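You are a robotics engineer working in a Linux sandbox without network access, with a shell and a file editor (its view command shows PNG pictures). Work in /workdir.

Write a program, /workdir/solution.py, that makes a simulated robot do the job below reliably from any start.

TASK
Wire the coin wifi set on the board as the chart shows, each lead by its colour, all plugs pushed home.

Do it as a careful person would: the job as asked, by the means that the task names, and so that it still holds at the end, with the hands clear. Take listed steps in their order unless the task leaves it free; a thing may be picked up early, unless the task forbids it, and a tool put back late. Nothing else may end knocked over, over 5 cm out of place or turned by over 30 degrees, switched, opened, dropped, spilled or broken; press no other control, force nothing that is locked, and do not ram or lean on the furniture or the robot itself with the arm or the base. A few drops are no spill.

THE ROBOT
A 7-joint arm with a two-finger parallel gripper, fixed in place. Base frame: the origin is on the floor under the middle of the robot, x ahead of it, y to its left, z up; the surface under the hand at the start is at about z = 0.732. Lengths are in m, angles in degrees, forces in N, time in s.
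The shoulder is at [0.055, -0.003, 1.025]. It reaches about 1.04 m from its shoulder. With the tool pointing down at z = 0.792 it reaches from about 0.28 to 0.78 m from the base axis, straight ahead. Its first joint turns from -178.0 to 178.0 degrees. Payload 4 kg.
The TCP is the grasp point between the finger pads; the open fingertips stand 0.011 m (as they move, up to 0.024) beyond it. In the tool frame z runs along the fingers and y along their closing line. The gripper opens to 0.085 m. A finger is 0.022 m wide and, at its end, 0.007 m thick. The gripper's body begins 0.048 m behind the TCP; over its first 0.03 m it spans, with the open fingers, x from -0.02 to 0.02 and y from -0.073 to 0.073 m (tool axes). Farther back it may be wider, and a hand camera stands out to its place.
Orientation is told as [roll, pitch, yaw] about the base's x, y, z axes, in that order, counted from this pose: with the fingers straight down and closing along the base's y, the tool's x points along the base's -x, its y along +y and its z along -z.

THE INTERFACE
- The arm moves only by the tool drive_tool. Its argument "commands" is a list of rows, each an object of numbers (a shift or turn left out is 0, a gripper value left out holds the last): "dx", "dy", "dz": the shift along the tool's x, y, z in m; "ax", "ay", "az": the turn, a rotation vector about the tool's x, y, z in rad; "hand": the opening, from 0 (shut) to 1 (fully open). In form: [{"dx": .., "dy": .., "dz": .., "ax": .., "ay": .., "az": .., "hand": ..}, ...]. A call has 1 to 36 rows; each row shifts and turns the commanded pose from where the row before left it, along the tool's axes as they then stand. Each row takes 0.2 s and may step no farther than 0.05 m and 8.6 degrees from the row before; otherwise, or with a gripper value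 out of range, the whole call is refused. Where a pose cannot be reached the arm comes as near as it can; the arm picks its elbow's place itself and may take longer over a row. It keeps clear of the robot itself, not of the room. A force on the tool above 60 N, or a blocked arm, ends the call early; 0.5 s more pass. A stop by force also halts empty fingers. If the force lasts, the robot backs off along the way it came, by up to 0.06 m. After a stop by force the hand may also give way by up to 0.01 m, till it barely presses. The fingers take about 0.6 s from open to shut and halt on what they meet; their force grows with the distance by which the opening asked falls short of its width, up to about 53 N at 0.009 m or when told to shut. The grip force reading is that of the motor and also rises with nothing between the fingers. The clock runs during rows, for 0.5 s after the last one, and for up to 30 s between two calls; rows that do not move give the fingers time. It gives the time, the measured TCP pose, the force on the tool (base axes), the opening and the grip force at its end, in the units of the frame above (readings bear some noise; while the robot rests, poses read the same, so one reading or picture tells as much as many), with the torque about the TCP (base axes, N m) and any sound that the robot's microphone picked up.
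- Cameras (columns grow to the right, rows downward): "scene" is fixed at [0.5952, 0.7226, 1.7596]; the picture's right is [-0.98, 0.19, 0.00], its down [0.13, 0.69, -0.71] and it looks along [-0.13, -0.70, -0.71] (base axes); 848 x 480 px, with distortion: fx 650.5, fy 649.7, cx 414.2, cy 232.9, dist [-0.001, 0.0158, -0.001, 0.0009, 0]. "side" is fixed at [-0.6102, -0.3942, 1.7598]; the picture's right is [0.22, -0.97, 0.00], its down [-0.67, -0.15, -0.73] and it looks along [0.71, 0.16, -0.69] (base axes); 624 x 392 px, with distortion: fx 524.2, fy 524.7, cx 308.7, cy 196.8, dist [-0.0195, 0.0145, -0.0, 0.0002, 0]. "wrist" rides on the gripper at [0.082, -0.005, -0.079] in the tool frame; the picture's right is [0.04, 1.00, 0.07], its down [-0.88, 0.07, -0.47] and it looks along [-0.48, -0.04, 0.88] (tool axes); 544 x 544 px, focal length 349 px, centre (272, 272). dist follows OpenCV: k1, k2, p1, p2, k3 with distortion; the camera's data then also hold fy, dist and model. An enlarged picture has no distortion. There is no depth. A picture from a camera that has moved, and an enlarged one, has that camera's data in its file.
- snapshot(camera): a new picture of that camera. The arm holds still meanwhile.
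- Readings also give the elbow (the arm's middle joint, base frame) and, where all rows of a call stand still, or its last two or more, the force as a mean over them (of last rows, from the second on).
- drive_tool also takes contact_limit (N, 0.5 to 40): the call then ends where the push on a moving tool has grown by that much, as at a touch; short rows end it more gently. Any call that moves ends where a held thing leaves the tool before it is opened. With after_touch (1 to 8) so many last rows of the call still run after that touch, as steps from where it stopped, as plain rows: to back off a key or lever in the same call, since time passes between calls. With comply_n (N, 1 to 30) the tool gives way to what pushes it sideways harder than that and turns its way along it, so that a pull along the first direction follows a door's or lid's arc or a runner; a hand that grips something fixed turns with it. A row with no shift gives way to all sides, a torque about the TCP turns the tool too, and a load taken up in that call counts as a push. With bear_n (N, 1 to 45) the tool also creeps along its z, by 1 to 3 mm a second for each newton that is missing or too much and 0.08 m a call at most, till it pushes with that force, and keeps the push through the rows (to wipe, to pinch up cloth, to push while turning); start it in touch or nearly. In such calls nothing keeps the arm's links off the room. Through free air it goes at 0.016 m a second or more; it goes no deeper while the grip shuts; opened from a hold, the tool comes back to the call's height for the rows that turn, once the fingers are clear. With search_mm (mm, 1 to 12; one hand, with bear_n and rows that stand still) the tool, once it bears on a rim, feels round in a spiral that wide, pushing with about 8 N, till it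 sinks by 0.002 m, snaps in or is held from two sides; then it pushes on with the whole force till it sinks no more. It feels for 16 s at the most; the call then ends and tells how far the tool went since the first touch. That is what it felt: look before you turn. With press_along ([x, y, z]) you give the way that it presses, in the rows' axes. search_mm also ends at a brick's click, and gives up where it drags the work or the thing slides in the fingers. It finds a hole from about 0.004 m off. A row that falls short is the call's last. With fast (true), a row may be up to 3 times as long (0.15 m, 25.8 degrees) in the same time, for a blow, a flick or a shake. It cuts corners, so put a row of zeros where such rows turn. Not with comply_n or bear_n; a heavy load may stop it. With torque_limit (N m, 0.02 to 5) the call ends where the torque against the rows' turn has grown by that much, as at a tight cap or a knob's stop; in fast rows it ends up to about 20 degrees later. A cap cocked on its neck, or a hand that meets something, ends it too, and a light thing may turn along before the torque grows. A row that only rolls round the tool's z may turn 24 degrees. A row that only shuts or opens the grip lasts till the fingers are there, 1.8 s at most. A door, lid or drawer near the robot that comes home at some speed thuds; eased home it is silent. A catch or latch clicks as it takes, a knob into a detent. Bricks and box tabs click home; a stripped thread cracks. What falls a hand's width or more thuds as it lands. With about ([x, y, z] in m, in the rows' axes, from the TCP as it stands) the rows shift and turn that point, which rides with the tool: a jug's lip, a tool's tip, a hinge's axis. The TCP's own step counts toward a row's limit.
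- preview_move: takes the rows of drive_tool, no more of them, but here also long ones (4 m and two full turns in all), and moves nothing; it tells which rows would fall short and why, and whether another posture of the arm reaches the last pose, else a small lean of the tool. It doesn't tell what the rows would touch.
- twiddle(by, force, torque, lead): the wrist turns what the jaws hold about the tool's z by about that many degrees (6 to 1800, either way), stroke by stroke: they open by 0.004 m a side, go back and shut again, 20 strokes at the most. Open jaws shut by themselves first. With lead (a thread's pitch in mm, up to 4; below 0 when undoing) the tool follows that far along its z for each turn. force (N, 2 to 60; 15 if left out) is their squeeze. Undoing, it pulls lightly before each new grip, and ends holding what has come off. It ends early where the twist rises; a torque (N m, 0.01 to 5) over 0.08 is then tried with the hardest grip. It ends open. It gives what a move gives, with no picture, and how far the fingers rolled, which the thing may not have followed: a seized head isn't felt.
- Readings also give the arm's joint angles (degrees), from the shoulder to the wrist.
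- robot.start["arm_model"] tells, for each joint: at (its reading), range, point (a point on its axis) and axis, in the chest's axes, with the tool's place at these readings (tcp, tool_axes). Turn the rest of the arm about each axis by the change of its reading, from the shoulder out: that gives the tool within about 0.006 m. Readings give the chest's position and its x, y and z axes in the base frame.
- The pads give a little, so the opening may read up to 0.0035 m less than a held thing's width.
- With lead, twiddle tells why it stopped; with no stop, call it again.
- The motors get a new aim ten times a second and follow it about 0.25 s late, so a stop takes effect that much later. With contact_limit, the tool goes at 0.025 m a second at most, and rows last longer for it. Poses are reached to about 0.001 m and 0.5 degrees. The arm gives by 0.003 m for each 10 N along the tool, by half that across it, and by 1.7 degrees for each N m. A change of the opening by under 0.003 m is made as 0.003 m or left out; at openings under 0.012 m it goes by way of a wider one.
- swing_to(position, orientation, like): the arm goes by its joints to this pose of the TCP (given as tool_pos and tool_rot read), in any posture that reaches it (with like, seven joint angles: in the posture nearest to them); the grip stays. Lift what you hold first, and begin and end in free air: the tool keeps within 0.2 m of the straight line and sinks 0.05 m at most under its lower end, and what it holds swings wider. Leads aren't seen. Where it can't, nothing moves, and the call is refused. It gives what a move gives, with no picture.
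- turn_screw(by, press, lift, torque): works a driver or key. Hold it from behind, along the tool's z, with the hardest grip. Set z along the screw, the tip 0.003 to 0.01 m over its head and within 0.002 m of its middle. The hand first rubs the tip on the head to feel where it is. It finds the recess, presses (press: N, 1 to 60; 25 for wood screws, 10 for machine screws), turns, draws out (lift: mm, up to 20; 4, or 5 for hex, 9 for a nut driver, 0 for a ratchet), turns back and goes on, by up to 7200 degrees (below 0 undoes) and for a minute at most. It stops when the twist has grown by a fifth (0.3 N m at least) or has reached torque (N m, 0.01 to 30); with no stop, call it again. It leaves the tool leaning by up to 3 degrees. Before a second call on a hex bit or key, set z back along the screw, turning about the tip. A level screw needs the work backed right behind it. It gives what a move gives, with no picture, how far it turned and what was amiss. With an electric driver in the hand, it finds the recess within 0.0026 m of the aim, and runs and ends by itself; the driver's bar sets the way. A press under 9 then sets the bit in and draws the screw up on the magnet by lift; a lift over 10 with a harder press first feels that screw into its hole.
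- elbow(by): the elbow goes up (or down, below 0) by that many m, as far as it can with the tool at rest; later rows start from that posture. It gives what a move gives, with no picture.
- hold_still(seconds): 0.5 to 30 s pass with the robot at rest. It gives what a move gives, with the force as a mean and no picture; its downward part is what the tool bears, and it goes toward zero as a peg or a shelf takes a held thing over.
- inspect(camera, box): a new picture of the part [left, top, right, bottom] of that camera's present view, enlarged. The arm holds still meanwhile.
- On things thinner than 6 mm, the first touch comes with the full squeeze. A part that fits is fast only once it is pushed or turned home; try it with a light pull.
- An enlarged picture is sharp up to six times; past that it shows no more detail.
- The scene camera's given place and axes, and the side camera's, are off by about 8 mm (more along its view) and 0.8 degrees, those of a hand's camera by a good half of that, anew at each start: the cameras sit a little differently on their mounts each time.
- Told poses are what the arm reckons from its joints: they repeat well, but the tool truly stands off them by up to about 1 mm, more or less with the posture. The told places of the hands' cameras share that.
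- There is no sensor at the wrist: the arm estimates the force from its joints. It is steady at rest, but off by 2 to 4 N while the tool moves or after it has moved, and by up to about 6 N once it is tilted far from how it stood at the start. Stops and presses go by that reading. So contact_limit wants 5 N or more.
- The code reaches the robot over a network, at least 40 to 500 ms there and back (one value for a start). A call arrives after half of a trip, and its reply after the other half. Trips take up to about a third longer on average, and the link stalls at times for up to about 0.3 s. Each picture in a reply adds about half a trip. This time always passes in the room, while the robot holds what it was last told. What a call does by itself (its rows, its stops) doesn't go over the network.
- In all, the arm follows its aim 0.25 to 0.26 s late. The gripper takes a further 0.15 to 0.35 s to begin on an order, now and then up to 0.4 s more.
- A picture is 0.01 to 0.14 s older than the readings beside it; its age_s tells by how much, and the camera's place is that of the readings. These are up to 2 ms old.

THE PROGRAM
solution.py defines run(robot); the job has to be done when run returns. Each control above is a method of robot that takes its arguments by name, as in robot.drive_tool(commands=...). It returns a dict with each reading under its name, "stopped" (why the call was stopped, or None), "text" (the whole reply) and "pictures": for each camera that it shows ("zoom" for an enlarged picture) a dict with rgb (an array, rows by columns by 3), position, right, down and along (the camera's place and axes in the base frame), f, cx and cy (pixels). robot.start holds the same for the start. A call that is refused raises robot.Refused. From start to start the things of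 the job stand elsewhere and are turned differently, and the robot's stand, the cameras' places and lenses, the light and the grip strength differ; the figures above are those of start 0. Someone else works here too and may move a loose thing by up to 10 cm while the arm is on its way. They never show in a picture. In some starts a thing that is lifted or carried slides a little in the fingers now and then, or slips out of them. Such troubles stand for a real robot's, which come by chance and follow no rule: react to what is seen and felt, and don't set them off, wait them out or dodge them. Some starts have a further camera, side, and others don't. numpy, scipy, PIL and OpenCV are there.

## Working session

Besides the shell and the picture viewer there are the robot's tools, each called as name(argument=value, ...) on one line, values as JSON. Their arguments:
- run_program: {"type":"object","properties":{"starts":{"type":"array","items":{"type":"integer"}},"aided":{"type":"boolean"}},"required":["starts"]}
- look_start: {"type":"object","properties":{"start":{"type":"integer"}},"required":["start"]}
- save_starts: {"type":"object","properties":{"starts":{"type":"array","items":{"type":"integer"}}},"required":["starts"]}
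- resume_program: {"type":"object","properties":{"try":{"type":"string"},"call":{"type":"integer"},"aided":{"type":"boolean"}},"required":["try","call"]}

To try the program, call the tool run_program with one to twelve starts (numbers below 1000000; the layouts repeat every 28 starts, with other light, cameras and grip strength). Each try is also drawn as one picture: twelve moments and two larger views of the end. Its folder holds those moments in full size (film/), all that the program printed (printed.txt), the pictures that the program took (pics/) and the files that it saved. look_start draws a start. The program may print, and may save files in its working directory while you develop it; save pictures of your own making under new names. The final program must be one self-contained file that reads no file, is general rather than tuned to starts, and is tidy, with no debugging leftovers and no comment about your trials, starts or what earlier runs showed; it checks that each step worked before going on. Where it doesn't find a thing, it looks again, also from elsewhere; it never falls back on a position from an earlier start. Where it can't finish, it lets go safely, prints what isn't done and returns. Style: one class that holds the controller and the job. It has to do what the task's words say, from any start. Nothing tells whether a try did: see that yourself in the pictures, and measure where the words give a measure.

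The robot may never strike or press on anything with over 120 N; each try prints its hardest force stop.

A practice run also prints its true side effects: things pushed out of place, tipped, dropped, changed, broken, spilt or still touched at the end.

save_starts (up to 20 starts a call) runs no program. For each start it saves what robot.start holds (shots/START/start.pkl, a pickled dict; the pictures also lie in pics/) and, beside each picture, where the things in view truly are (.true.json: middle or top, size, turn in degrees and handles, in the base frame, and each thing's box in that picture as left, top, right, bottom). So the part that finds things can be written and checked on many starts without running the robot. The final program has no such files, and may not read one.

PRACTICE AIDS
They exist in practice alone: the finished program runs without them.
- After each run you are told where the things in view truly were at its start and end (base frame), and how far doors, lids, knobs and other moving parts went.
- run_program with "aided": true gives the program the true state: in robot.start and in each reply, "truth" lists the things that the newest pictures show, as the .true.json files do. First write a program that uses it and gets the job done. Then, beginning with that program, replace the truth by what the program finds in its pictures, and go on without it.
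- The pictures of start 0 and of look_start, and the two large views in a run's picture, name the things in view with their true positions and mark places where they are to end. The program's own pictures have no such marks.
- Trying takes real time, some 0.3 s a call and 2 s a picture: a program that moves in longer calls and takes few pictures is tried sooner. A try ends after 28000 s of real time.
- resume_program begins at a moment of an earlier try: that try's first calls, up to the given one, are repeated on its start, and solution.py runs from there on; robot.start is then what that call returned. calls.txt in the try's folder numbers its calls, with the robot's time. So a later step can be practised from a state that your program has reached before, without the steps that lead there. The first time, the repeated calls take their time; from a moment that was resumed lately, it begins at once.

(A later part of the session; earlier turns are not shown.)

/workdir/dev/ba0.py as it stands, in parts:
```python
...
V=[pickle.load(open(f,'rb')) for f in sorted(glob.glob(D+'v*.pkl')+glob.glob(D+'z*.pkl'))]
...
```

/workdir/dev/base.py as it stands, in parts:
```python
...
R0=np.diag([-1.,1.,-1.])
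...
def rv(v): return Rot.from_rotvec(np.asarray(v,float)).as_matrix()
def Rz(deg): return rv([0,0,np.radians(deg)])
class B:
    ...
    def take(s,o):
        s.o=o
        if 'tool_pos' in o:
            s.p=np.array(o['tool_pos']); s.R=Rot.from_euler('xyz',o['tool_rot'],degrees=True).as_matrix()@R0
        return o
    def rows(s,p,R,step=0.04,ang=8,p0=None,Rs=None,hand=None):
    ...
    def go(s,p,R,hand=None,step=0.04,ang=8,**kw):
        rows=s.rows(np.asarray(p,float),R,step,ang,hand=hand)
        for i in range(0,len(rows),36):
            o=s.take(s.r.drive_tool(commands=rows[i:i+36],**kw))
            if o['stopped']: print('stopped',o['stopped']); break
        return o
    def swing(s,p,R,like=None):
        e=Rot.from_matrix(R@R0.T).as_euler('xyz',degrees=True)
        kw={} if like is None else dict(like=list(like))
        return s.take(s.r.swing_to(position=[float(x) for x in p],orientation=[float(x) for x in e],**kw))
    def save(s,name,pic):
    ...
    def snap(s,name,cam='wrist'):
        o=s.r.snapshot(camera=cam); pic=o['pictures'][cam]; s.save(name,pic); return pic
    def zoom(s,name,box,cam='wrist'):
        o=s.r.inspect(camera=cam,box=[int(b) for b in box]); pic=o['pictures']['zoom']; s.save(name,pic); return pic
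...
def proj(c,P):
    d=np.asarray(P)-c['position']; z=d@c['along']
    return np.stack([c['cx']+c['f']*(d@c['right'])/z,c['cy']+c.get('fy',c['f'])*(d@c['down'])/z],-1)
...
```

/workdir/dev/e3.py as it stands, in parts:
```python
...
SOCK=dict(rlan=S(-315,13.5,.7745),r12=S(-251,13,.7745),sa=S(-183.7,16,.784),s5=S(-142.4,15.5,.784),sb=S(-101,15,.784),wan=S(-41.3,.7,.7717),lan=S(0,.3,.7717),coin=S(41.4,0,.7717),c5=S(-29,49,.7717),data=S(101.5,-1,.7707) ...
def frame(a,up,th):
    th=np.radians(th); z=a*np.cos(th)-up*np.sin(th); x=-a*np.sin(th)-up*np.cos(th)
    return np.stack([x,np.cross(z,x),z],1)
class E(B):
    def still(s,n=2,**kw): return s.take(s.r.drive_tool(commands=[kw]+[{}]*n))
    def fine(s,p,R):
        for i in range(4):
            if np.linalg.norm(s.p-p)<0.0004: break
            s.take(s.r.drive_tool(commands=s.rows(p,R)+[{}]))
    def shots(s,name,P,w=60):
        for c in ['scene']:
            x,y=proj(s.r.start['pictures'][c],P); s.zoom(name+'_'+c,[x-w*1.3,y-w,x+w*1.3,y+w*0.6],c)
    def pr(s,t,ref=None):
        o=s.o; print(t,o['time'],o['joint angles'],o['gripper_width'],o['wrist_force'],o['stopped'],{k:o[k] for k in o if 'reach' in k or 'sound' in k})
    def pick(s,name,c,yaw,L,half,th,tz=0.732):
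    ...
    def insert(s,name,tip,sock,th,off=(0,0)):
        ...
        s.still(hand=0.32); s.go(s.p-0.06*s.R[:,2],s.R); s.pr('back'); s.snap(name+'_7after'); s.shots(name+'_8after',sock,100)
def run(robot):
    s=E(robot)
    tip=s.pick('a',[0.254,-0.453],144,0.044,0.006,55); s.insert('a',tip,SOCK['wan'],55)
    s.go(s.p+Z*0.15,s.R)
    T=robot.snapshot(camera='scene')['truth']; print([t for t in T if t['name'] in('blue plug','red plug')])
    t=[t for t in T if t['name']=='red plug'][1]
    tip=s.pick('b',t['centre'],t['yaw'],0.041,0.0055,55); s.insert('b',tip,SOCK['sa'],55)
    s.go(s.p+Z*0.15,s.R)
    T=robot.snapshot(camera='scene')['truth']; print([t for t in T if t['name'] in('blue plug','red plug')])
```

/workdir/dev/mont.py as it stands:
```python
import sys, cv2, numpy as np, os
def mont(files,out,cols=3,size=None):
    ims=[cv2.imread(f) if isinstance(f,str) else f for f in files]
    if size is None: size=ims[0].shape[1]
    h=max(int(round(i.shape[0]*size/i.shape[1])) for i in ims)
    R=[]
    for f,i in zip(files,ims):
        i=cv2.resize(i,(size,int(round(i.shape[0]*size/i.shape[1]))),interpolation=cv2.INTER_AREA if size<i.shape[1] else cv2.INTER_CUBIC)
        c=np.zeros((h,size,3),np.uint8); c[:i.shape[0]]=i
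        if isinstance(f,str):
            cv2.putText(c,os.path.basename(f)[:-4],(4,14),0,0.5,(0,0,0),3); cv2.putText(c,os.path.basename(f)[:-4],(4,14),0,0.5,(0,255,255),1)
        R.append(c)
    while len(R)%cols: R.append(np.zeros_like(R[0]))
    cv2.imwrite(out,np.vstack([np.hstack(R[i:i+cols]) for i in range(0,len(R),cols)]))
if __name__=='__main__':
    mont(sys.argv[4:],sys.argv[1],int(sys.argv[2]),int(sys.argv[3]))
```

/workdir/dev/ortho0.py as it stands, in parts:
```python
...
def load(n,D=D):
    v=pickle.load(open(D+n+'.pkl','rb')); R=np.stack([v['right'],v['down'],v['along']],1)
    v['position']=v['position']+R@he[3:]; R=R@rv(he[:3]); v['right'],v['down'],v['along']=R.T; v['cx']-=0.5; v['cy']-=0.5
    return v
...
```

```bash
cd /workdir; head -48 runs/005_start0/printed.txt | cut -c1-200; cd runs/005_start0; python3 ../../dev/mont.py ../../pics/a.png 4 480 a_0pre.png a_1grasp_scene.png a_2hand.png a_3hover.png a_4hoverz.png a_5hover_scene.png a_7after.png a_8after_scene.png b_1grasp_scene.png b_2hand.png b_3hover.png b_4hoverz.png b_5hover_scene.png b_6in.png b_7after.png b_8after_scene.png
```

```text
swing 10.8 [-49.2, 33.5, -6.8, 107.8, 55.0, 49.0, 56.2] 0.0853 [-1.0, 0.2, 1.0] None {}
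stopped stopped in row 1: the force on the tool changed by as much as was asked; the commanded pose now lies on the row's line, as far along as the tool got
touch 21.2 [-43.3, 48.2, 1.2, 110.7, 68.4, 36.8, 36.3] 0.0275 [-1.5, -0.3, 1.6] stopped in row 1: the force on the tool changed by as much as was asked; the commanded pose now lies on the row's line, 
dz [-0.75494221  0.24985583  0.7597382 ]
up 22.2 [-43.5, 48.0, 1.2, 110.7, 68.2, 36.7, 36.1] 0.0275 [-1.9, -0.3, -0.3] None {}
dz [-0.45494221  0.14985583  1.9597382 ]
shut 24.0 [-43.5, 48.0, 1.2, 110.7, 68.2, 36.7, 36.1] 0.0149 [-2.0, -0.3, -0.2] None {}
lift 25.6 [-47.0, 37.7, -3.7, 109.5, 58.6, 44.3, 51.0] 0.0149 [-2.1, -0.1, -0.1] None {}
carry 30.9 [-23.5, 41.6, -0.5, 140.8, -9.9, -57.3, 0.2] 0.0149 [-2.3, 0.2, 0.5] None {}
hover 38.0 [-23.4, 49.6, -0.5, 140.8, -8.9, -65.6, -1.3] 0.0149 [-1.6, -1.2, -1.5] None {}
0 [-0.2  0.3  2.5] [ 0.4 -0.2  0.5] None []
1 [-0.3  0.1  1.5] [ 0.4 -0.2  0.8] None []
2 [-0.3  0.3  0.6] [-0.1 -0.4  1.4] None []
3 [-0.3  0.1 -0.5] [-0.6 -0.6  1.2] None []
4 [-0.3  0.9 -1.3] [-0.3 -1.2  2.1] None []
5 [-0.3  0.7 -1.8] [ 0.1 -0.8  2.4] None []
6 [-0.2  0.7 -2.1] [ 0.2 -0.5  3.3] None []
7 [-0.4  0.8 -3. ] [ 0.3 -0.9  4.3] None []
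8 [-0.4  0.7 -3.4] [ 0.2 -1.1  5.1] None []
9 [-0.4  0.7 -4.8] [ 0.  -0.6  4.9] None []
10 [-0.1  0.8 -5.2] [ 0.2 -1.1  6. ] None []
11 [-0.4  0.6 -6.1] [ 0.1 -0.9  6.7] None []
12 [-0.4  0.6 -6.2] [ 0.1 -1.5  7.9] None []
13 [-0.2  0.8 -6.7] [ 0.2 -1.9  9. ] None []
14 [-0.2  0.9 -6.7] [ 0.3 -2.2  9.4] None []
15 [-0.2  0.8 -7. ] [ 0.3 -2.4 10.4] None []
16 [-0.2  0.9 -7.1] [ 0.4 -3.6 12.9] None []
17 [-0.3  0.8 -8.2] [ 0.5 -3.  13.1] None []
18 [-0.1  1.  -9.2] [ 0.5 -3.5 13.4] None []
19 [-0.2  1.  -9.3] [ 0.6 -4.  15.3] None []
20 [-0.3  0.7 -9.9] [ 0.5 -5.8 16.5] None []
21 [ -0.1   1.1 -11.4] [ 1.1 -3.6 15.3] None []
22 [ -0.1   1.1 -11.4] [ 1.6 -5.6 17.5] None []
23 [ -0.2   1.  -11.5] [ 1.5 -5.8 17.8] None []
24 [ -0.1   1.1 -11.4] [ 0.8 -7.1 19.8] None []
25 [ -0.2   1.1 -11.6] [ 1.5 -8.1 23.1] None []
26 [ -0.2   1.  -11.6] [ 1.5 -8.1 23. ] None []
27 [ -0.2   1.1 -11.6] [ 1.5 -8.8 24.8] None []
28 [ -0.2   1.2 -11.6] [ 1.5 -9.4 26.7] None []
29 [ -0.2   1.2 -11.7] [  0.6 -10.6  28.8] None []
relax 70.7 [-23.5, 53.8, -0.4, 140.5, -8.3, -70.2, -2.3] 0.0149 [-8.4, 1.6, 20.4] None {}
back 75.0 [-35.3, 54.4, -17.8, 144.9, -15.2, -75.5, 11.5] 0.0275 [-1.3, -0.5, -0.6] None {'out of reach, approached as far as the arm can': 'row 2 (row 2: joint 4 at its end (1 is at the shoulder); sh
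[{'name': 'blue plug', 'centre': [0.542, -0.104, 0.738], 'size': [0.015, 0.012, 0.044], 'yaw': -51.0, 'tilt': 90, 'foot_top_z': [0.732, 0.744]}, {'name': 'blue plug', 'centre': [0.535, -0.251, 0.782],
swing 87.0 [-13.1, 44.3, -13.3, 85.6, 33.9, 80.1, 30.7] 0.0275 [-1.3, 0.8, -0.4] None {}
stopped stopped in row 1: the force on the tool changed by as much as was asked; the commanded pose now lies on the row's line, as far along as the tool got
touch 94.7 [-11.5, 56.0, -10.4, 87.8, 36.8, 67.8, 23.9] 0.0275 [-1.7, -0.8, 2.2] stopped in row 1: the force on the tool changed by as much as was asked; the commanded pose now lies on the row's line,
dz [-0.23541084 -0.20480809  0.6597382 ]
up 95.7 [-11.5, 56.1, -10.5, 87.4, 36.6, 68.5, 24.3] 0.0275 [-2.3, -0.3, 1.5] None {}
```

View /workdir/pics/a.png

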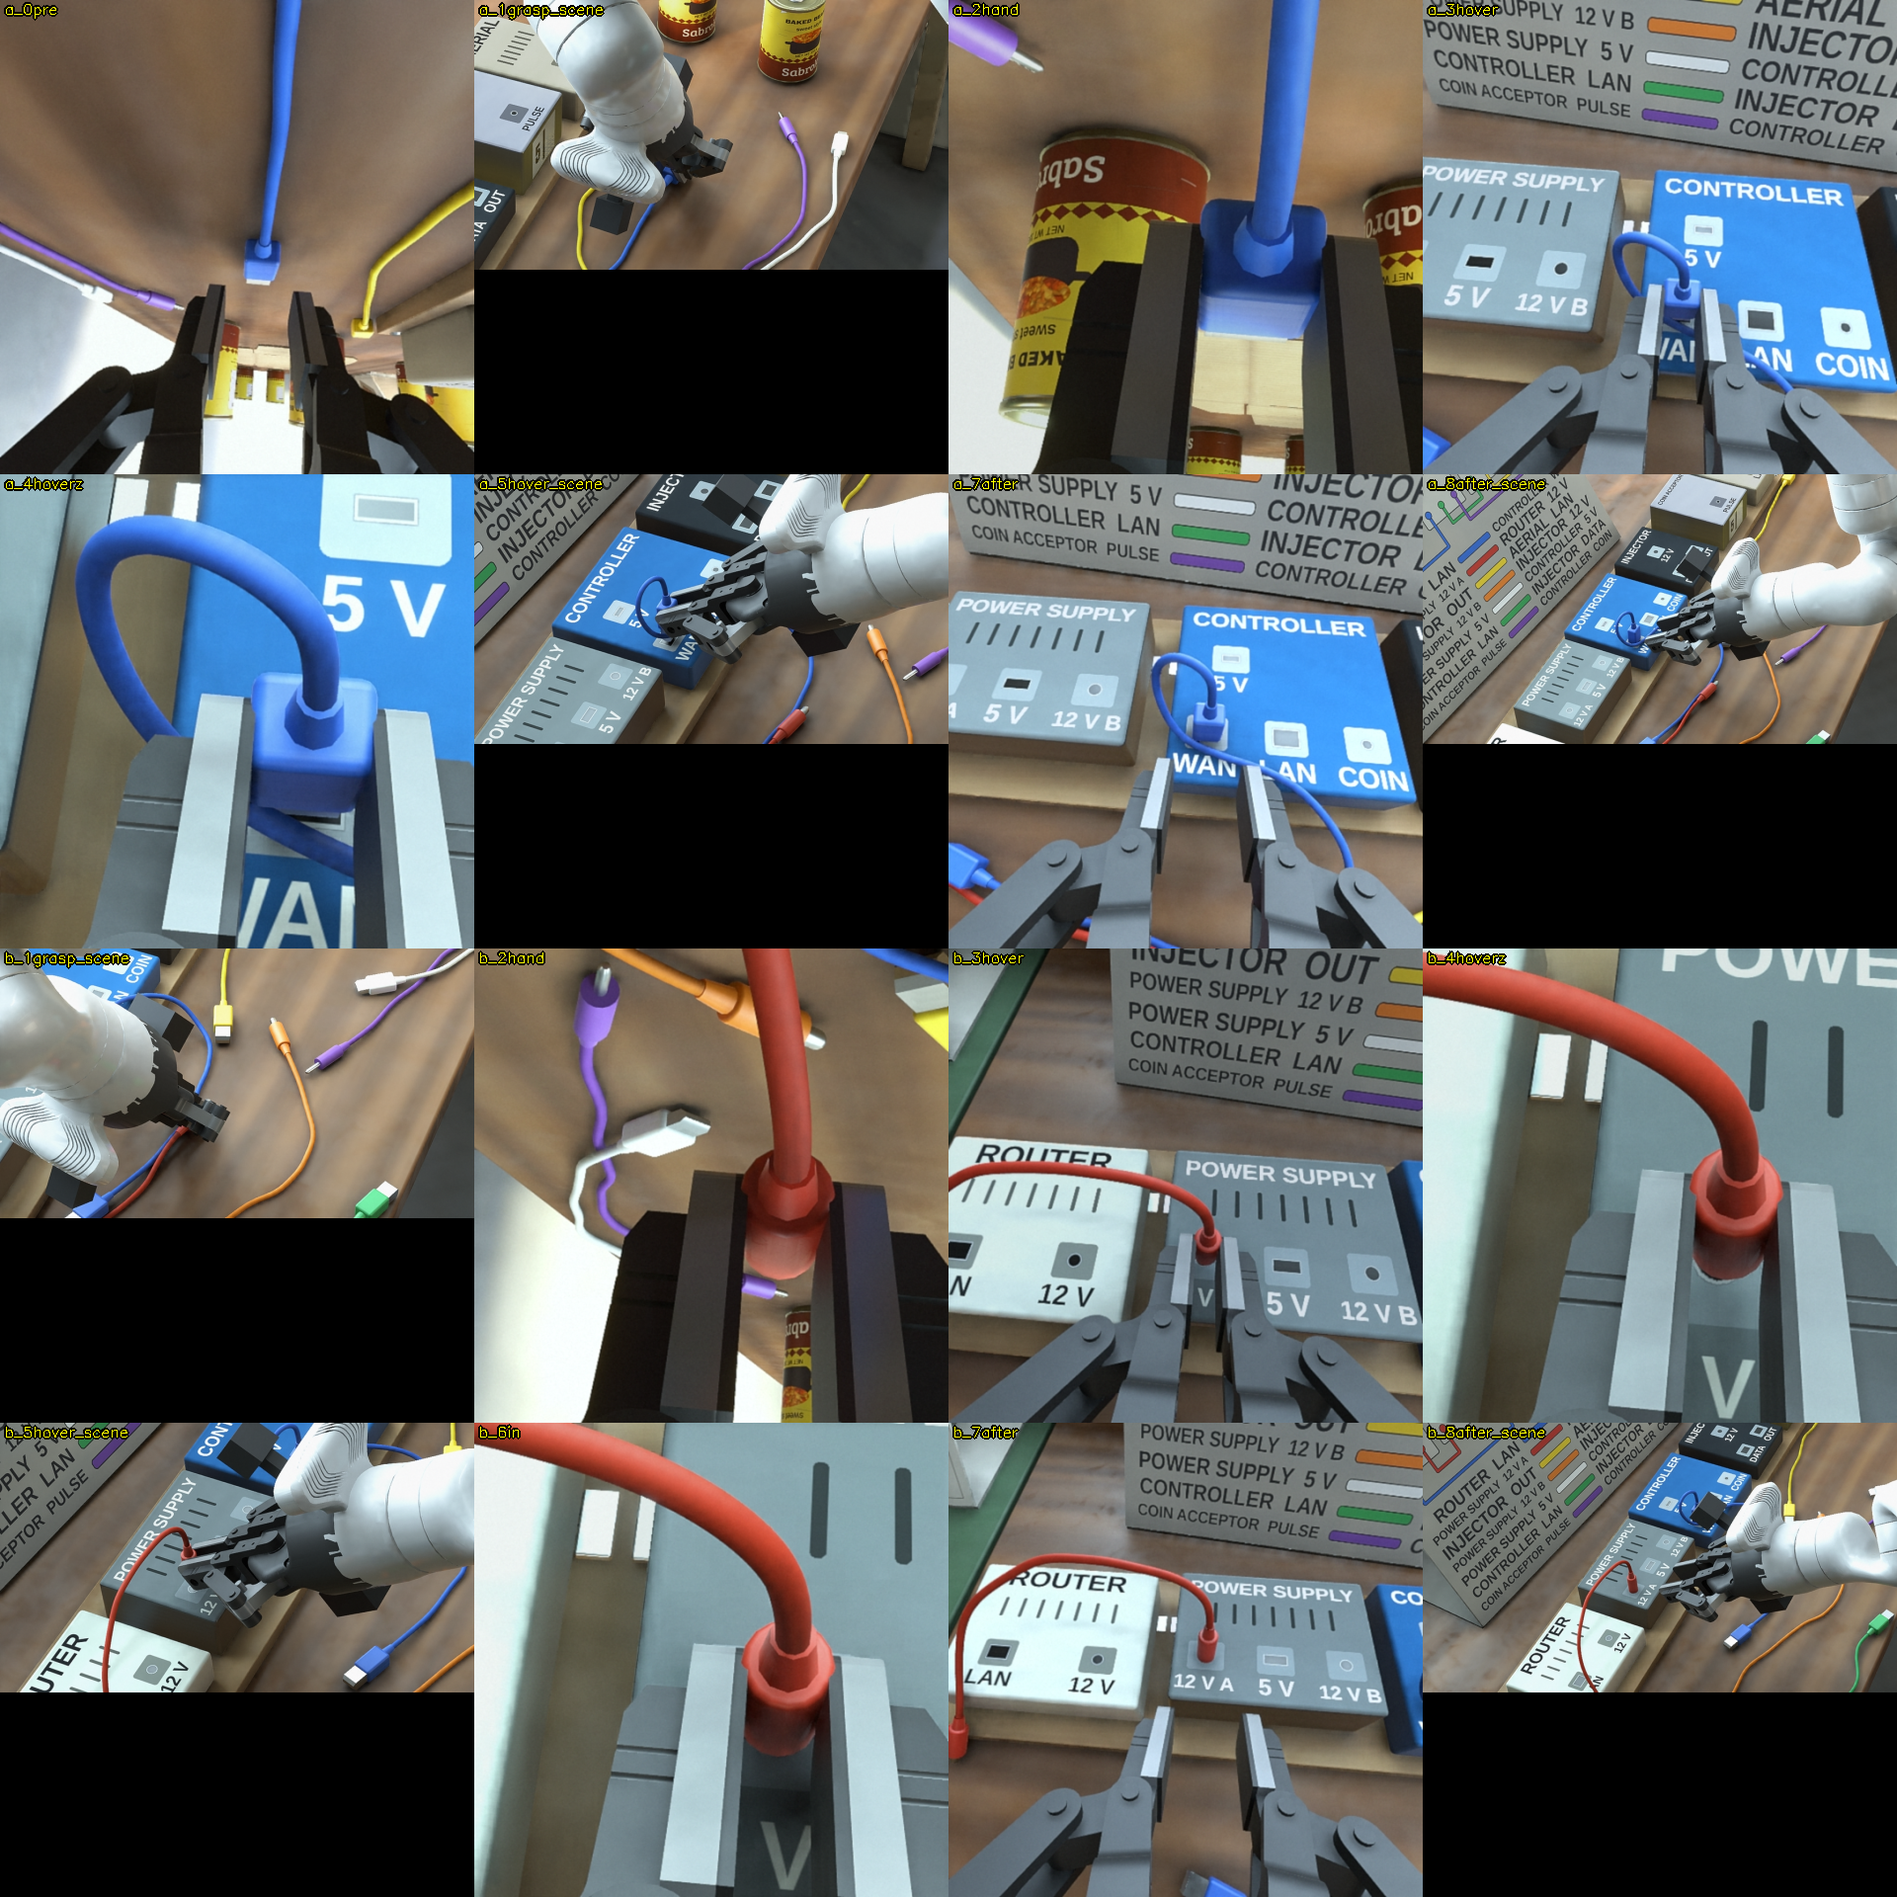

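```bash
cd /workdir; cat > dev/boards.py <<'EOF'
import sys; sys.path.insert(0,'dev')
from base import *
import os, json
DEV=[(-285.7,126,101.5,42.5),(-142.6,121,91.5,52),(0,121,116,39.7),(123,86.5,116,38.7),(232.3,86.5,111,61.5),(338.2,76.5,120.5,46)]
def samp(c,P):
    uv=proj(c,P); h,w=c['rgb'].shape[:2]; ok=(uv[...,0]>0)&(uv[...,0]<w-1)&(uv[...,1]>0)&(uv[...,1]<h-1)&((P-c['position'])@c['along']>0)
    return cv2.remap(c['rgb'],uv[...,0].astype(np.float32),uv[...,1].astype(np.float32),cv2.INTER_LINEAR),ok
res={}; ims=[]
for i in range(28):
    if not os.path.exists(f'shots/{i}/start.pkl'): continue
    s=pickle.load(open(f'shots/{i}/start.pkl','rb'))
    T=json.load(open(f'shots/{i}/pics/000_scene.true.json'))['things']; tz=np.median([t['foot_top_z'][0] for t in T if 'plug' in t['name']])
    xs=np.arange(-0.4,1.0,0.004); ys=np.arange(-1.0,0.7,0.004); X,Y=np.meshgrid(xs,ys)
    best=[]
    for nm,c in s['pictures'].items():
        im,ok=samp(c,np.stack([X,Y,X*0+tz+0.04],-1)); f=im.astype(float)
        m=ok&((f[...,2]-f[...,0])/(f.sum(-1)+20)>0.24)
        m=cv2.morphologyEx(cv2.morphologyEx(m.astype(np.uint8),cv2.MORPH_CLOSE,np.ones((5,5))),cv2.MORPH_OPEN,np.ones((5,5)))
        n,lab,st,ce=cv2.connectedComponentsWithStats(m)
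        for k in range(1,n):
            if not 300<st[k,4]<2500: continue
            o=np.array([xs[0]+ce[k,0]*0.004,ys[0]+ce[k,1]*0.004])
            if not 0.4<np.linalg.norm(o)<0.9: continue
            best.append(o)
    def score(p):
        o=np.r_[p[:2],tz]; u=np.array([np.cos(p[2]),np.sin(p[2]),0]); n=np.cross([0,0,1],u); g=np.linspace(-.45,.45,7); tot=0
        for nm,c in s['pictures'].items():
            Pi=[];Po=[]
            for (x,w,d,h) in DEV:
                for sx,sy,nx,ny in [(g,g*0+.5,0,1),(g,g*0-.5,0,-1),(g*0+.5,g,1,0),(g*0-.5,g,-1,0)]:
                    P=o+((x+sx*w)[:,None]*u+(sy*d)[:,None]*n+[0,0,h])/1000*p[3]; e=(nx*u+ny*n)*0.005
                    Pi.append(P-e);Po.append(P+e)
            a,ok=samp(c,np.array(Pi)); b,ok2=samp(c,np.array(Po))
            d=(np.log(a+15.)-np.log(b+15.))*(ok&ok2)[...,None]
            tot+=np.minimum(np.linalg.norm(d.mean(1),axis=-1),0.9).sum()
        return -tot
    from scipy.optimize import minimize
    C=sorted((score([o[0],o[1],a,1]),o[0],o[1],a) for o in best for a in np.arctan2(o[1],o[0])-np.pi/2+np.radians(np.arange(-40,41,2)))
    r=min((minimize(score,[*c[1:],1],method='Nelder-Mead',options=dict(initial_simplex=np.r_[[[*c[1:],1]],[*c[1:],1]+np.diag([.012,.012,.03,-.02])],maxfev=150)) for c in C[:4]),key=lambda r:r.fun)
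    p=r.x; o=np.r_[p[:2],tz]; u=np.array([np.cos(p[2]),np.sin(p[2]),0]); n=np.cross([0,0,1],u)
    sh=np.array([0.06,0,0])-o; res[i]=(o,u,p[3])
    print(i,round(r.fun,1),'n az',round(np.degrees(np.arctan2(n[1],n[0]))),'shoulder u,n',round(sh@u,3),round(sh@n,3),'scale',round(p[3],3),'tool',((s['tool_pos']-o)@np.stack([u,n],1)).round(2))
    XX,YY=np.meshgrid(np.arange(-0.6,0.6,0.0032),np.arange(0.2,-0.42,-0.0032)); ims.append(samp(s['pictures']['side'],o+XX[...,None]*u+YY[...,None]*n+[0,0,0.005])[0][:,:,::-1].copy())
    cv2.putText(ims[-1],str(i),(5,20),0,0.7,(0,255,255),2)
pickle.dump(res,open('dev/boards.pkl','wb'))
from mont import mont
mont(ims,'pics/a.png',5)
EOF
time python3 dev/boards.py
```

```text
0 -41.5 n az -33 shoulder u,n 0.017 -0.569 scale 1.006 tool [ 0.22 -0.15]
1 -46.2 n az -33 shoulder u,n -0.098 -0.592 scale 0.997 tool [ 0.18 -0.26]
2 -33.1 n az -38 shoulder u,n 0.029 -0.681 scale 0.981 tool [ 0.03 -0.19]
3 -32.9 n az -47 shoulder u,n -0.043 -0.639 scale 0.999 tool [-0.15 -0.16]
4 -42.5 n az -50 shoulder u,n -0.106 -0.699 scale 0.993 tool [ 0.01 -0.31]
5 -42.0 n az -53 shoulder u,n -0.043 -0.679 scale 1.003 tool [-0.18 -0.29]
6 -43.2 n az -45 shoulder u,n 0.047 -0.576 scale 0.982 tool [ 0.26 -0.19]
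7 -42.9 n az -7 shoulder u,n -0.043 -0.589 scale 1.005 tool [ 0.28 -0.28]
8 -31.9 n az -7 shoulder u,n -0.015 -0.594 scale 1.004 tool [ 0.17 -0.14]
9 -31.9 n az -55 shoulder u,n 0.08 -0.634 scale 1.014 tool [ 0.06 -0.21]Traceback (most recent call last):
  File "/workdir/dev/boards.py", line 39, in <module>
    r=min((minimize(score,[*c[1:],1],method='Nelder-Mead',options=dict(initial_simplex=np.r_[[[*c[1:],1]],[*c[1:],1]+np.diag([.012,.012,.03,-.02])],maxfev=150)) for c in C[:4]),key=lambda r:r.fun)
ValueError: min() iterable argument is empty

real	0m11.525s
user	0m11.178s
sys	0m0.195s
```

View /workdir/pics/a.png

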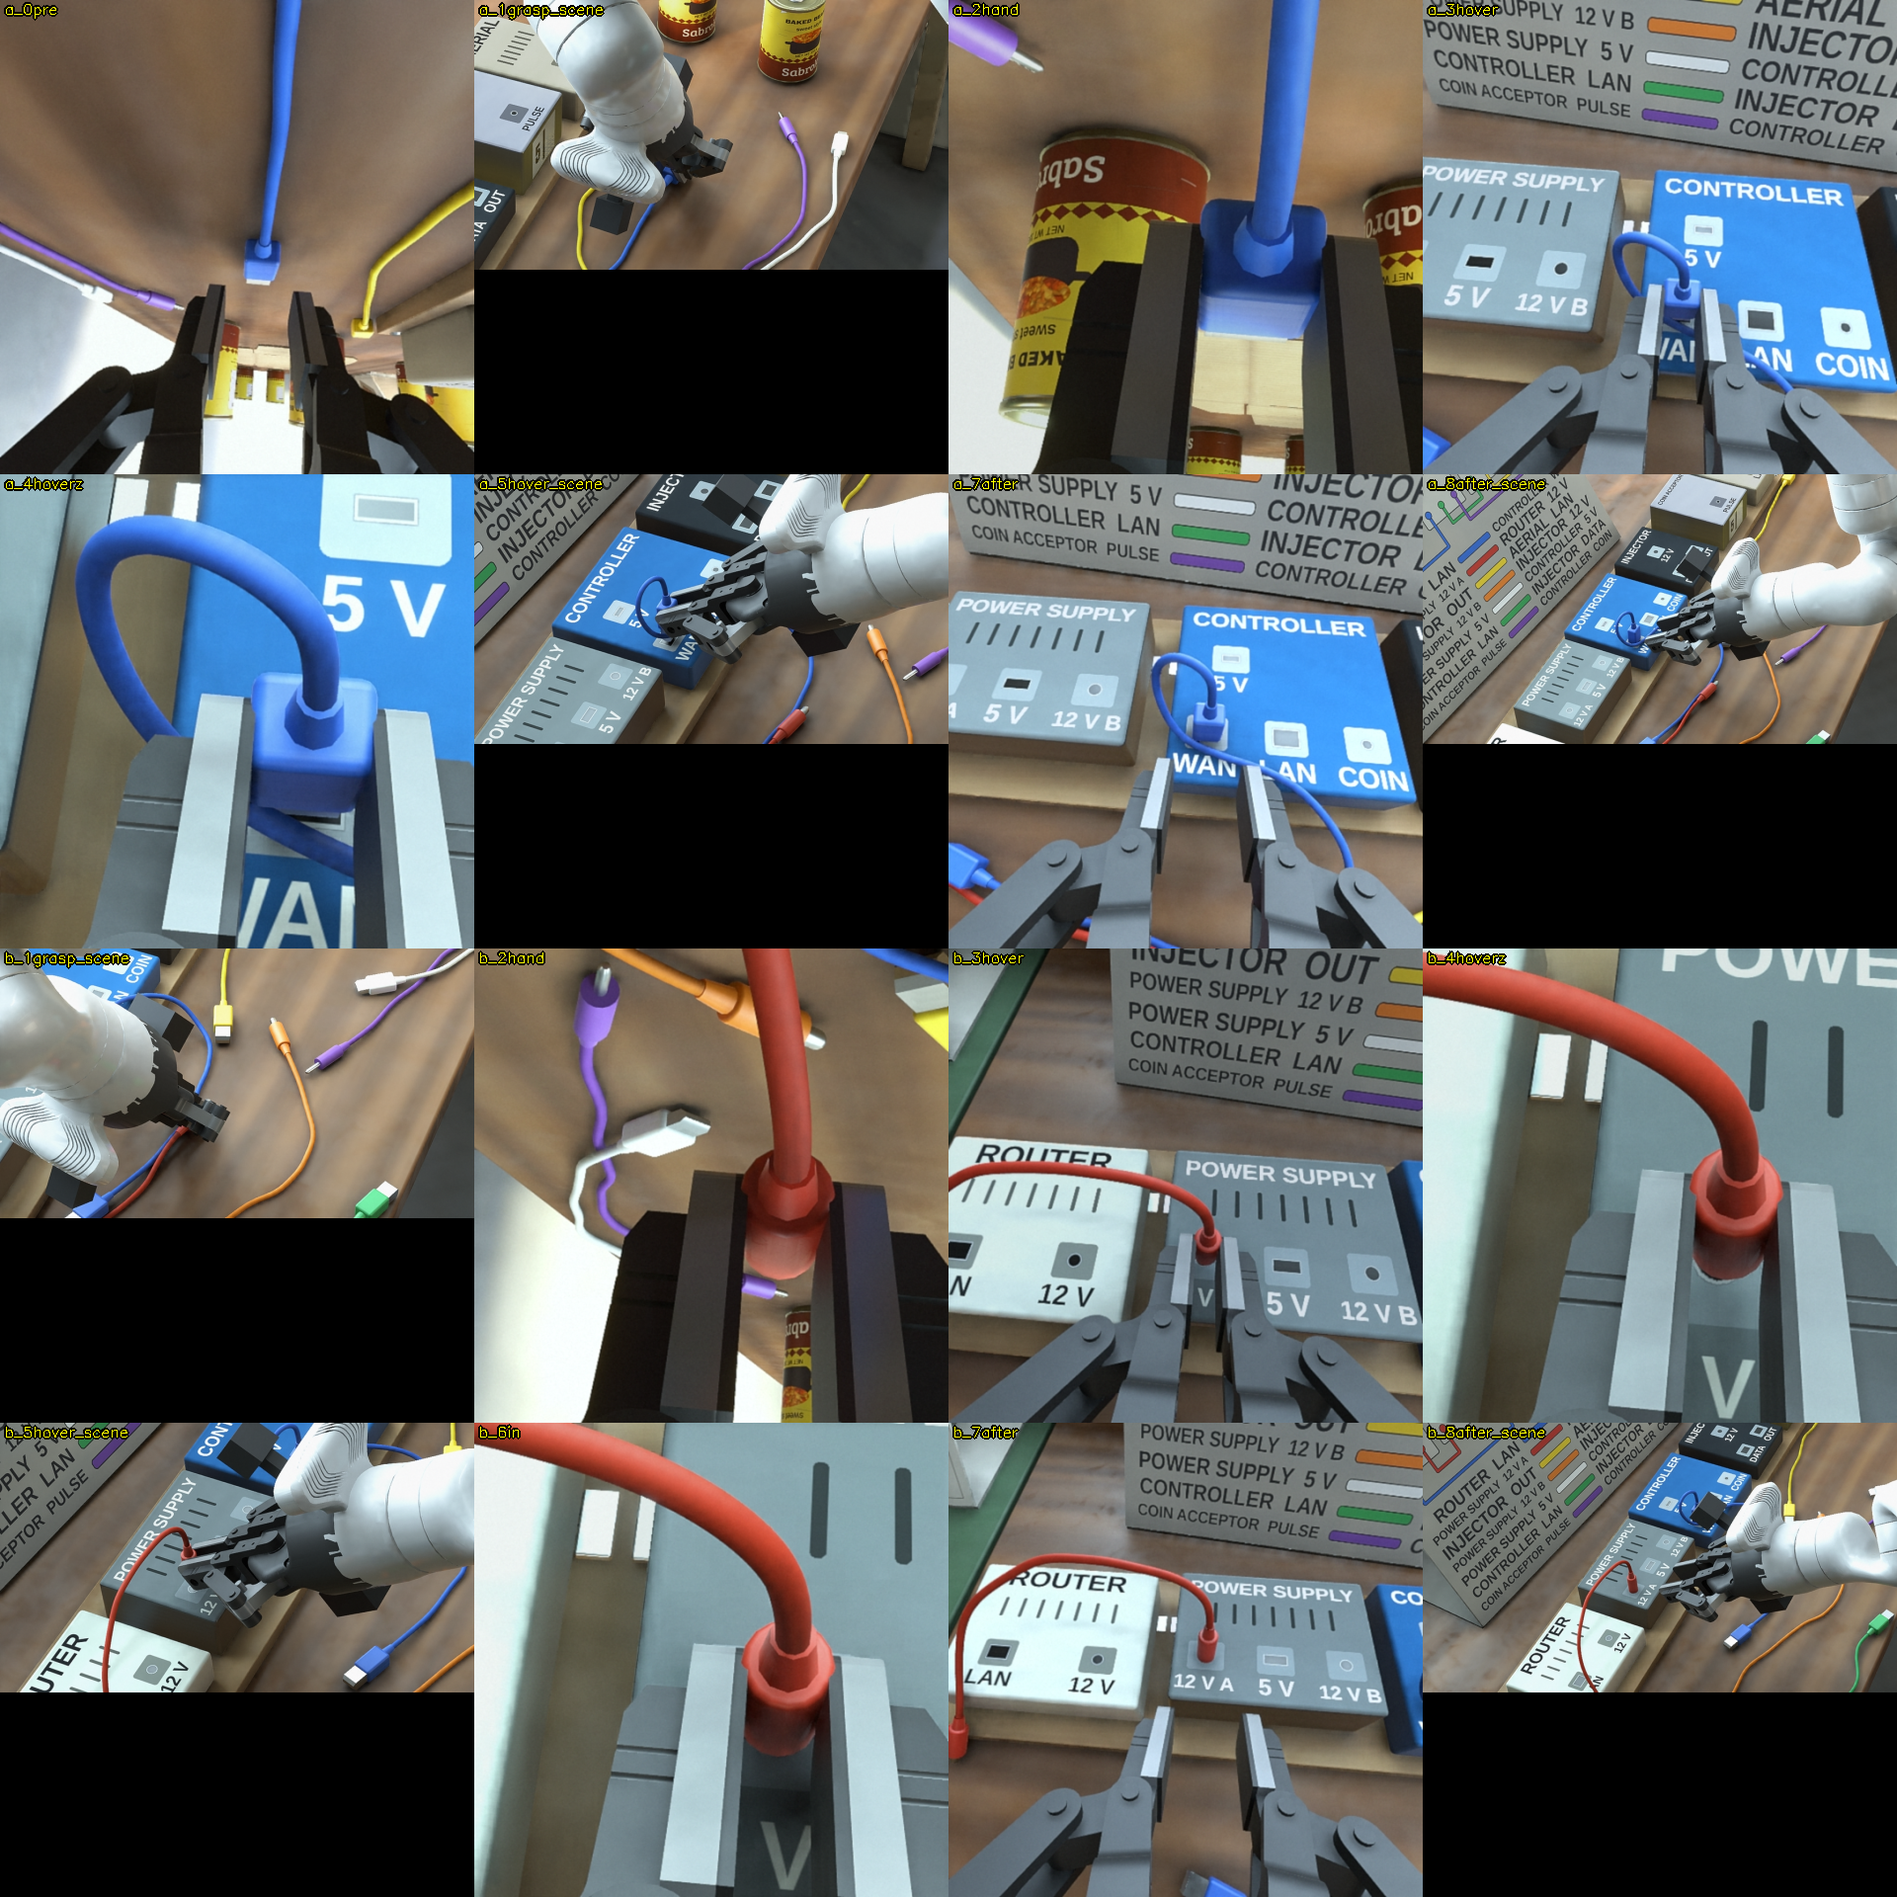

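```bash
cd /workdir; sed -i "s/for nm,c in s\['pictures'\].items():\n        im/XX/; s/>0.24)/>(0.24 if nm=='wrist' else 0.15))/" dev/boards.py; python3 dev/boards.py | tail -18
```

```text
9 -31.9 n az -55 shoulder u,n 0.081 -0.634 scale 1.013 tool [ 0.06 -0.21]
10 -28.2 n az 7 shoulder u,n 0.029 -0.664 scale 1.011 tool [ 0.38 -0.43]
11 -37.9 n az -53 shoulder u,n 0.029 -0.666 scale 0.998 tool [ 0.03 -0.24]
12 -33.5 n az -13 shoulder u,n -0.022 -0.541 scale 1.015 tool [-0.1  -0.15]
13 -35.8 n az -36 shoulder u,n -0.005 -0.615 scale 1.008 tool [-0.21 -0.27]
14 -34.7 n az -41 shoulder u,n -0.096 -0.659 scale 0.997 tool [ 0.2  -0.33]
15 -32.1 n az -33 shoulder u,n 0.078 -0.622 scale 1.038 tool [-0.19 -0.37]
17 -36.8 n az -2 shoulder u,n -0.073 -0.554 scale 0.996 tool [ 0.24 -0.3 ]
18 -40.8 n az -52 shoulder u,n 0.055 -0.666 scale 0.991 tool [ 0.37 -0.32]
19 -44.0 n az -47 shoulder u,n 0.001 -0.615 scale 0.981 tool [ 0.2  -0.23]
20 -42.2 n az -48 shoulder u,n -0.011 -0.678 scale 1.004 tool [ 0.13 -0.27]
21 -35.8 n az -41 shoulder u,n 0.09 -0.613 scale 1.004 tool [ 0.22 -0.15]
22 -33.6 n az 0 shoulder u,n -0.014 -0.58 scale 0.991 tool [ 0.07 -0.21]
23 -39.9 n az -41 shoulder u,n 0.03 -0.556 scale 0.992 tool [-0.26 -0.3 ]
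24 -28.3 n az -54 shoulder u,n 0.005 -0.614 scale 1.005 tool [-0.2  -0.26]
25 -36.4 n az -47 shoulder u,n -0.053 -0.649 scale 0.989 tool [ 0.18 -0.32]
26 -39.4 n az -43 shoulder u,n -0.086 -0.689 scale 0.994 tool [-0.15 -0.2 ]
27 -31.6 n az -8 shoulder u,n -0.007 -0.588 scale 1.03 tool [ 0.27 -0.28]
```

View /workdir/pics/a.png

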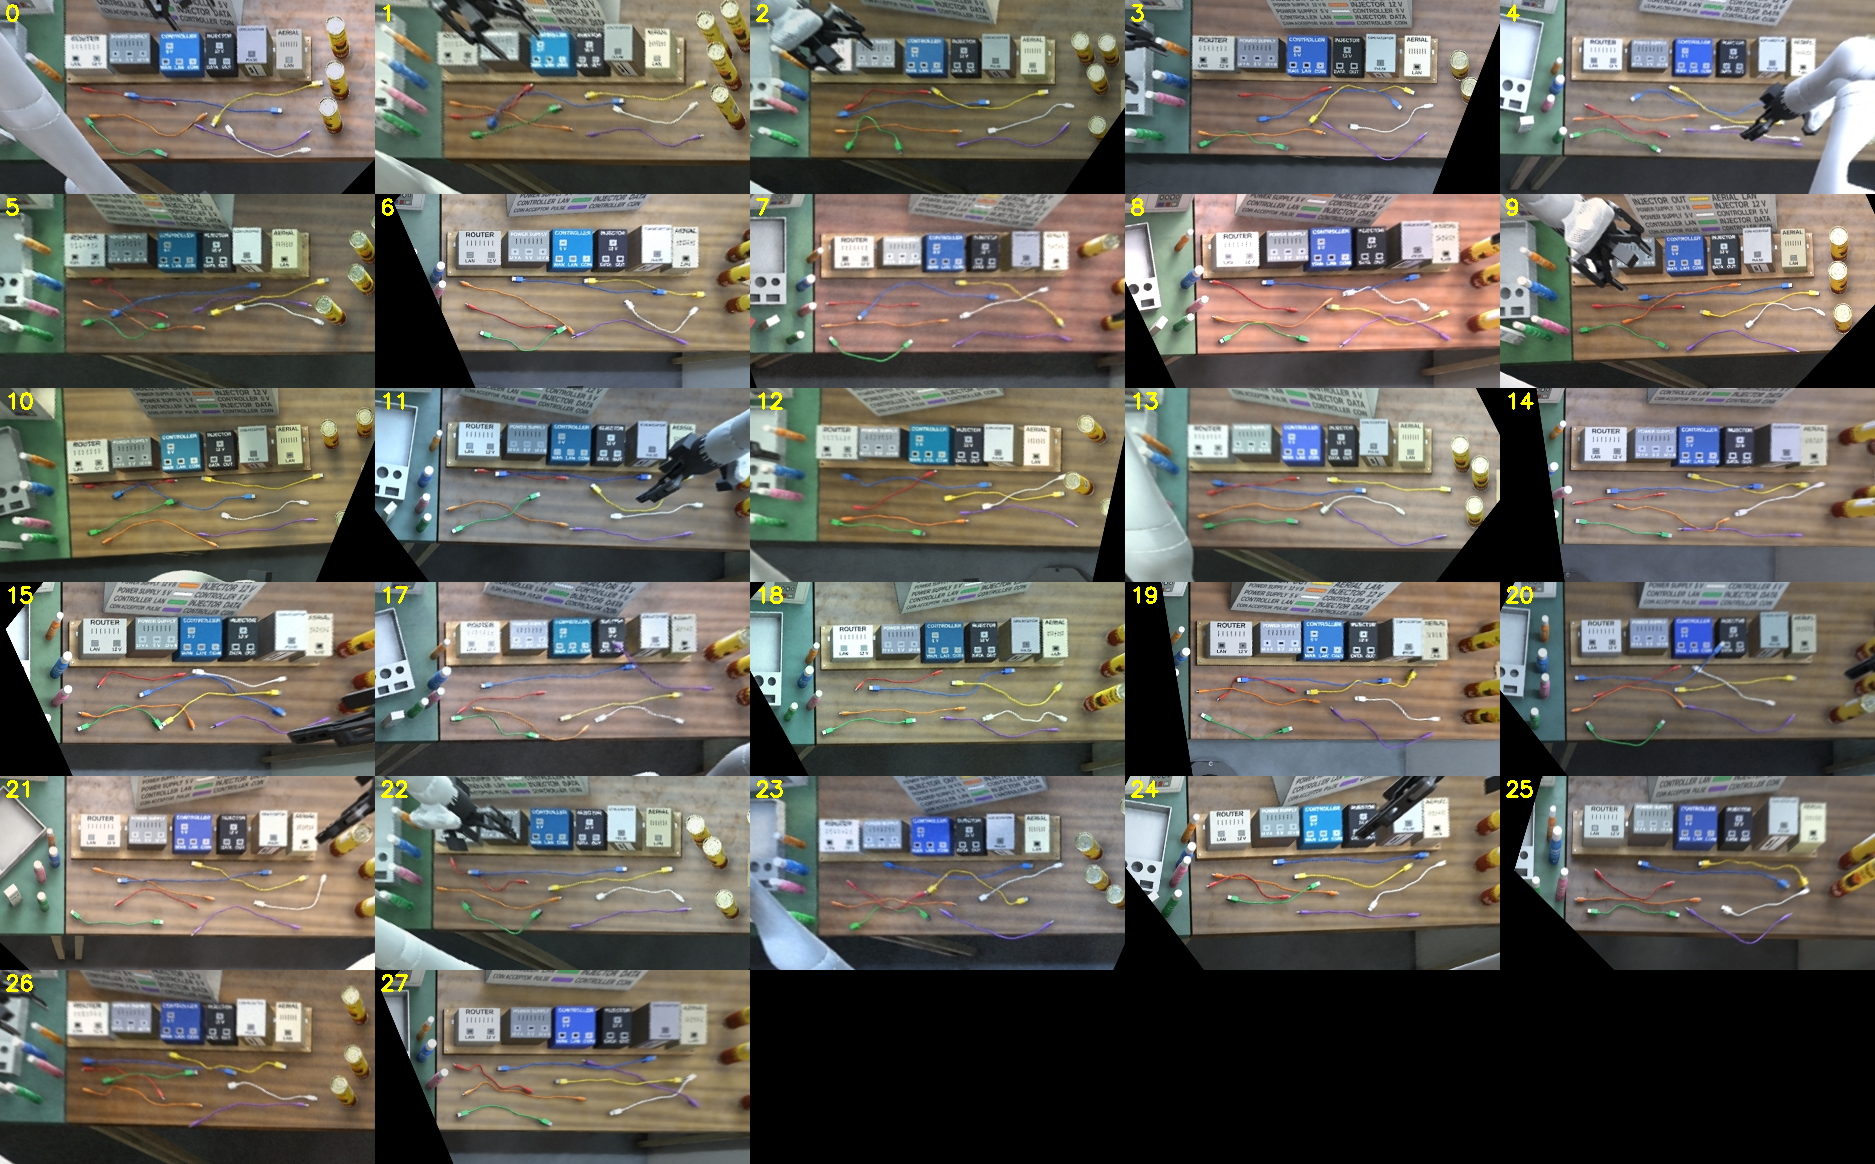

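```bash
cd /workdir; python3 - <<'EOF'
src=open('dev/e3.py').read()
src=src[:src.index('def run(robot)')]
open('dev/e3lib.py','w').write(src)
EOF
cat > dev/e4.py <<'EOF'
M=np.stack([U,N,Z])
def tol(s,name,tip,sock,th,col,tests):
    R=frame(-Z,-N,th); p=sock-R@tip
    s.go(p+Z*0.04,R,step=0.025,ang=6); s.pr('carry')
    for (du,dn,rot) in tests:
        Rr=rv(np.radians(M.T@np.array(rot,float)))@R; p=sock-Rr@tip+(U*du+N*dn)/1000
        s.go(p+Z*0.003,Rr); s.fine(p+Z*0.003,Rr); f0=np.array(s.o['wrist_force']); e0=(M@(s.p+s.R@tip-sock)*1000).round(1)
        s.go(s.p-Z*0.012,s.R,step=0.002)
        print(name,(du,dn,rot),e0,'->',(M@(s.p+s.R@tip-sock)*1000).round(1),(M@(s.o['wrist_force']-f0)).round(1))
        s.go(s.p+Z*0.02,s.R,step=0.004)
    t=min((t for t in s.o['truth'] if t['name']==col+' plug'),key=lambda t:np.linalg.norm(t['centre']-sock)); print(t,s.p+s.R@tip)
def flip(s,name,tip,sock,th,col,tl):
    R=frame(-Z,-N,th); p=sock-R@tip+N*0.0006
    s.go(p+Z*0.003,R); s.fine(p+Z*0.003,R); s.go(s.p-Z*0.035,R,step=0.002,contact_limit=22); s.pr('in'); print((M@(s.p+s.R@tip-sock)*1000).round(1)); s.still(); s.pr('in2')
    s.still(hand=0.32)
    def tr(): print(min((t for t in s.o['truth'] if t['name']==col+' plug'),key=lambda t:np.linalg.norm(t['centre']-sock)))
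    tr()
    R=frame(-Z,-N,18); p=sock+Z*0.002-R@[-0.011,0,0.023]; s.go(p+Z*0.002,R); s.fine(p+Z*0.002,R); s.still(hand=0); s.pr('regrasp')
    tip=s.R.T@(sock-Z*tl-s.p)
    for i in range(6):
        s.take(s.r.drive_tool(commands=s.rows(s.p+Z*0.004,s.R))); print('pull',(M@(s.p+s.R@tip-sock)*1000).round(1),s.o['wrist_force'])
    s.go(s.p+Z*0.04,s.R)
    sg=1 if s.o['joint angles'][6]<0 else -1
    for k in (90,180):
        Rr=Rz(sg*k)@R; s.go(sock-Rr@tip+Z*0.04,Rr); s.pr('turn')
    p=sock-Rr@tip; s.go(p+Z*0.003,Rr); s.fine(p+Z*0.003,Rr); s.go(s.p-Z*0.035,s.R,step=0.002,contact_limit=25); s.pr('flipped'); print((M@(s.p+s.R@tip-sock)*1000).round(1))
    s.still(hand=0.32); s.go(s.p+Z*0.15,s.R); tr(); s.shots(name,sock,100)
def run(robot):
    s=E(robot); z=(0,0,0)
    T=[(0,0.7,z),(0,2,z),(0,3,z),(0,4,z),(0,-1,z),(0,-2,z),(1.5,0.7,z),(2.5,0.7,z),(3.5,0.7,z),(0,0.7,(6,0,0)),(0,0.7,(-12,0,0)),(0,0.7,(0,0,8)),(0,0.7,(0,0,16))]
    tip=s.pick('a',[0.330,-0.278],24,0.044,0.006,55); tol(s,'rj',tip,SOCK['out'],55,'yellow',T); flip(s,'rj',tip,SOCK['out'],55,'yellow',0.012)
    t=[t for t in robot.snapshot(camera='scene')['truth'] if t['name']=='white plug'][0]
    tip=s.pick('b',t['centre'],t['yaw'],0.040,0.0045,55); tol(s,'usba',tip,SOCK['s5'],55,'white',T); flip(s,'usba',tip,SOCK['s5'],55,'white',0.0085)
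    t=[t for t in robot.snapshot(camera='scene')['truth'] if t['name']=='orange plug'][1]
    tip=s.pick('c',t['centre'],t['yaw'],0.041,0.0055,55); tol(s,'barrel',tip,SOCK['r12'],55,'orange',T[:-2])
    s.go(s.p+Z*0.15,s.R)
    for k,(y,pt) in enumerate([(-10,0),(80,0)]):
        s.go([0.42,-0.05,1.05],Rz(180+y)@R0)
        for c in ['scene','side']:
            x,y=proj(robot.start['pictures'][c],s.p-0.09*s.R[:,2]); s.zoom(f'g{k}'+c,[x-130,y-80,x+130,y+80],c)
EOF
cat dev/base.py dev/e3lib.py dev/e4.py > solution.py
```

```text
(no output)
```

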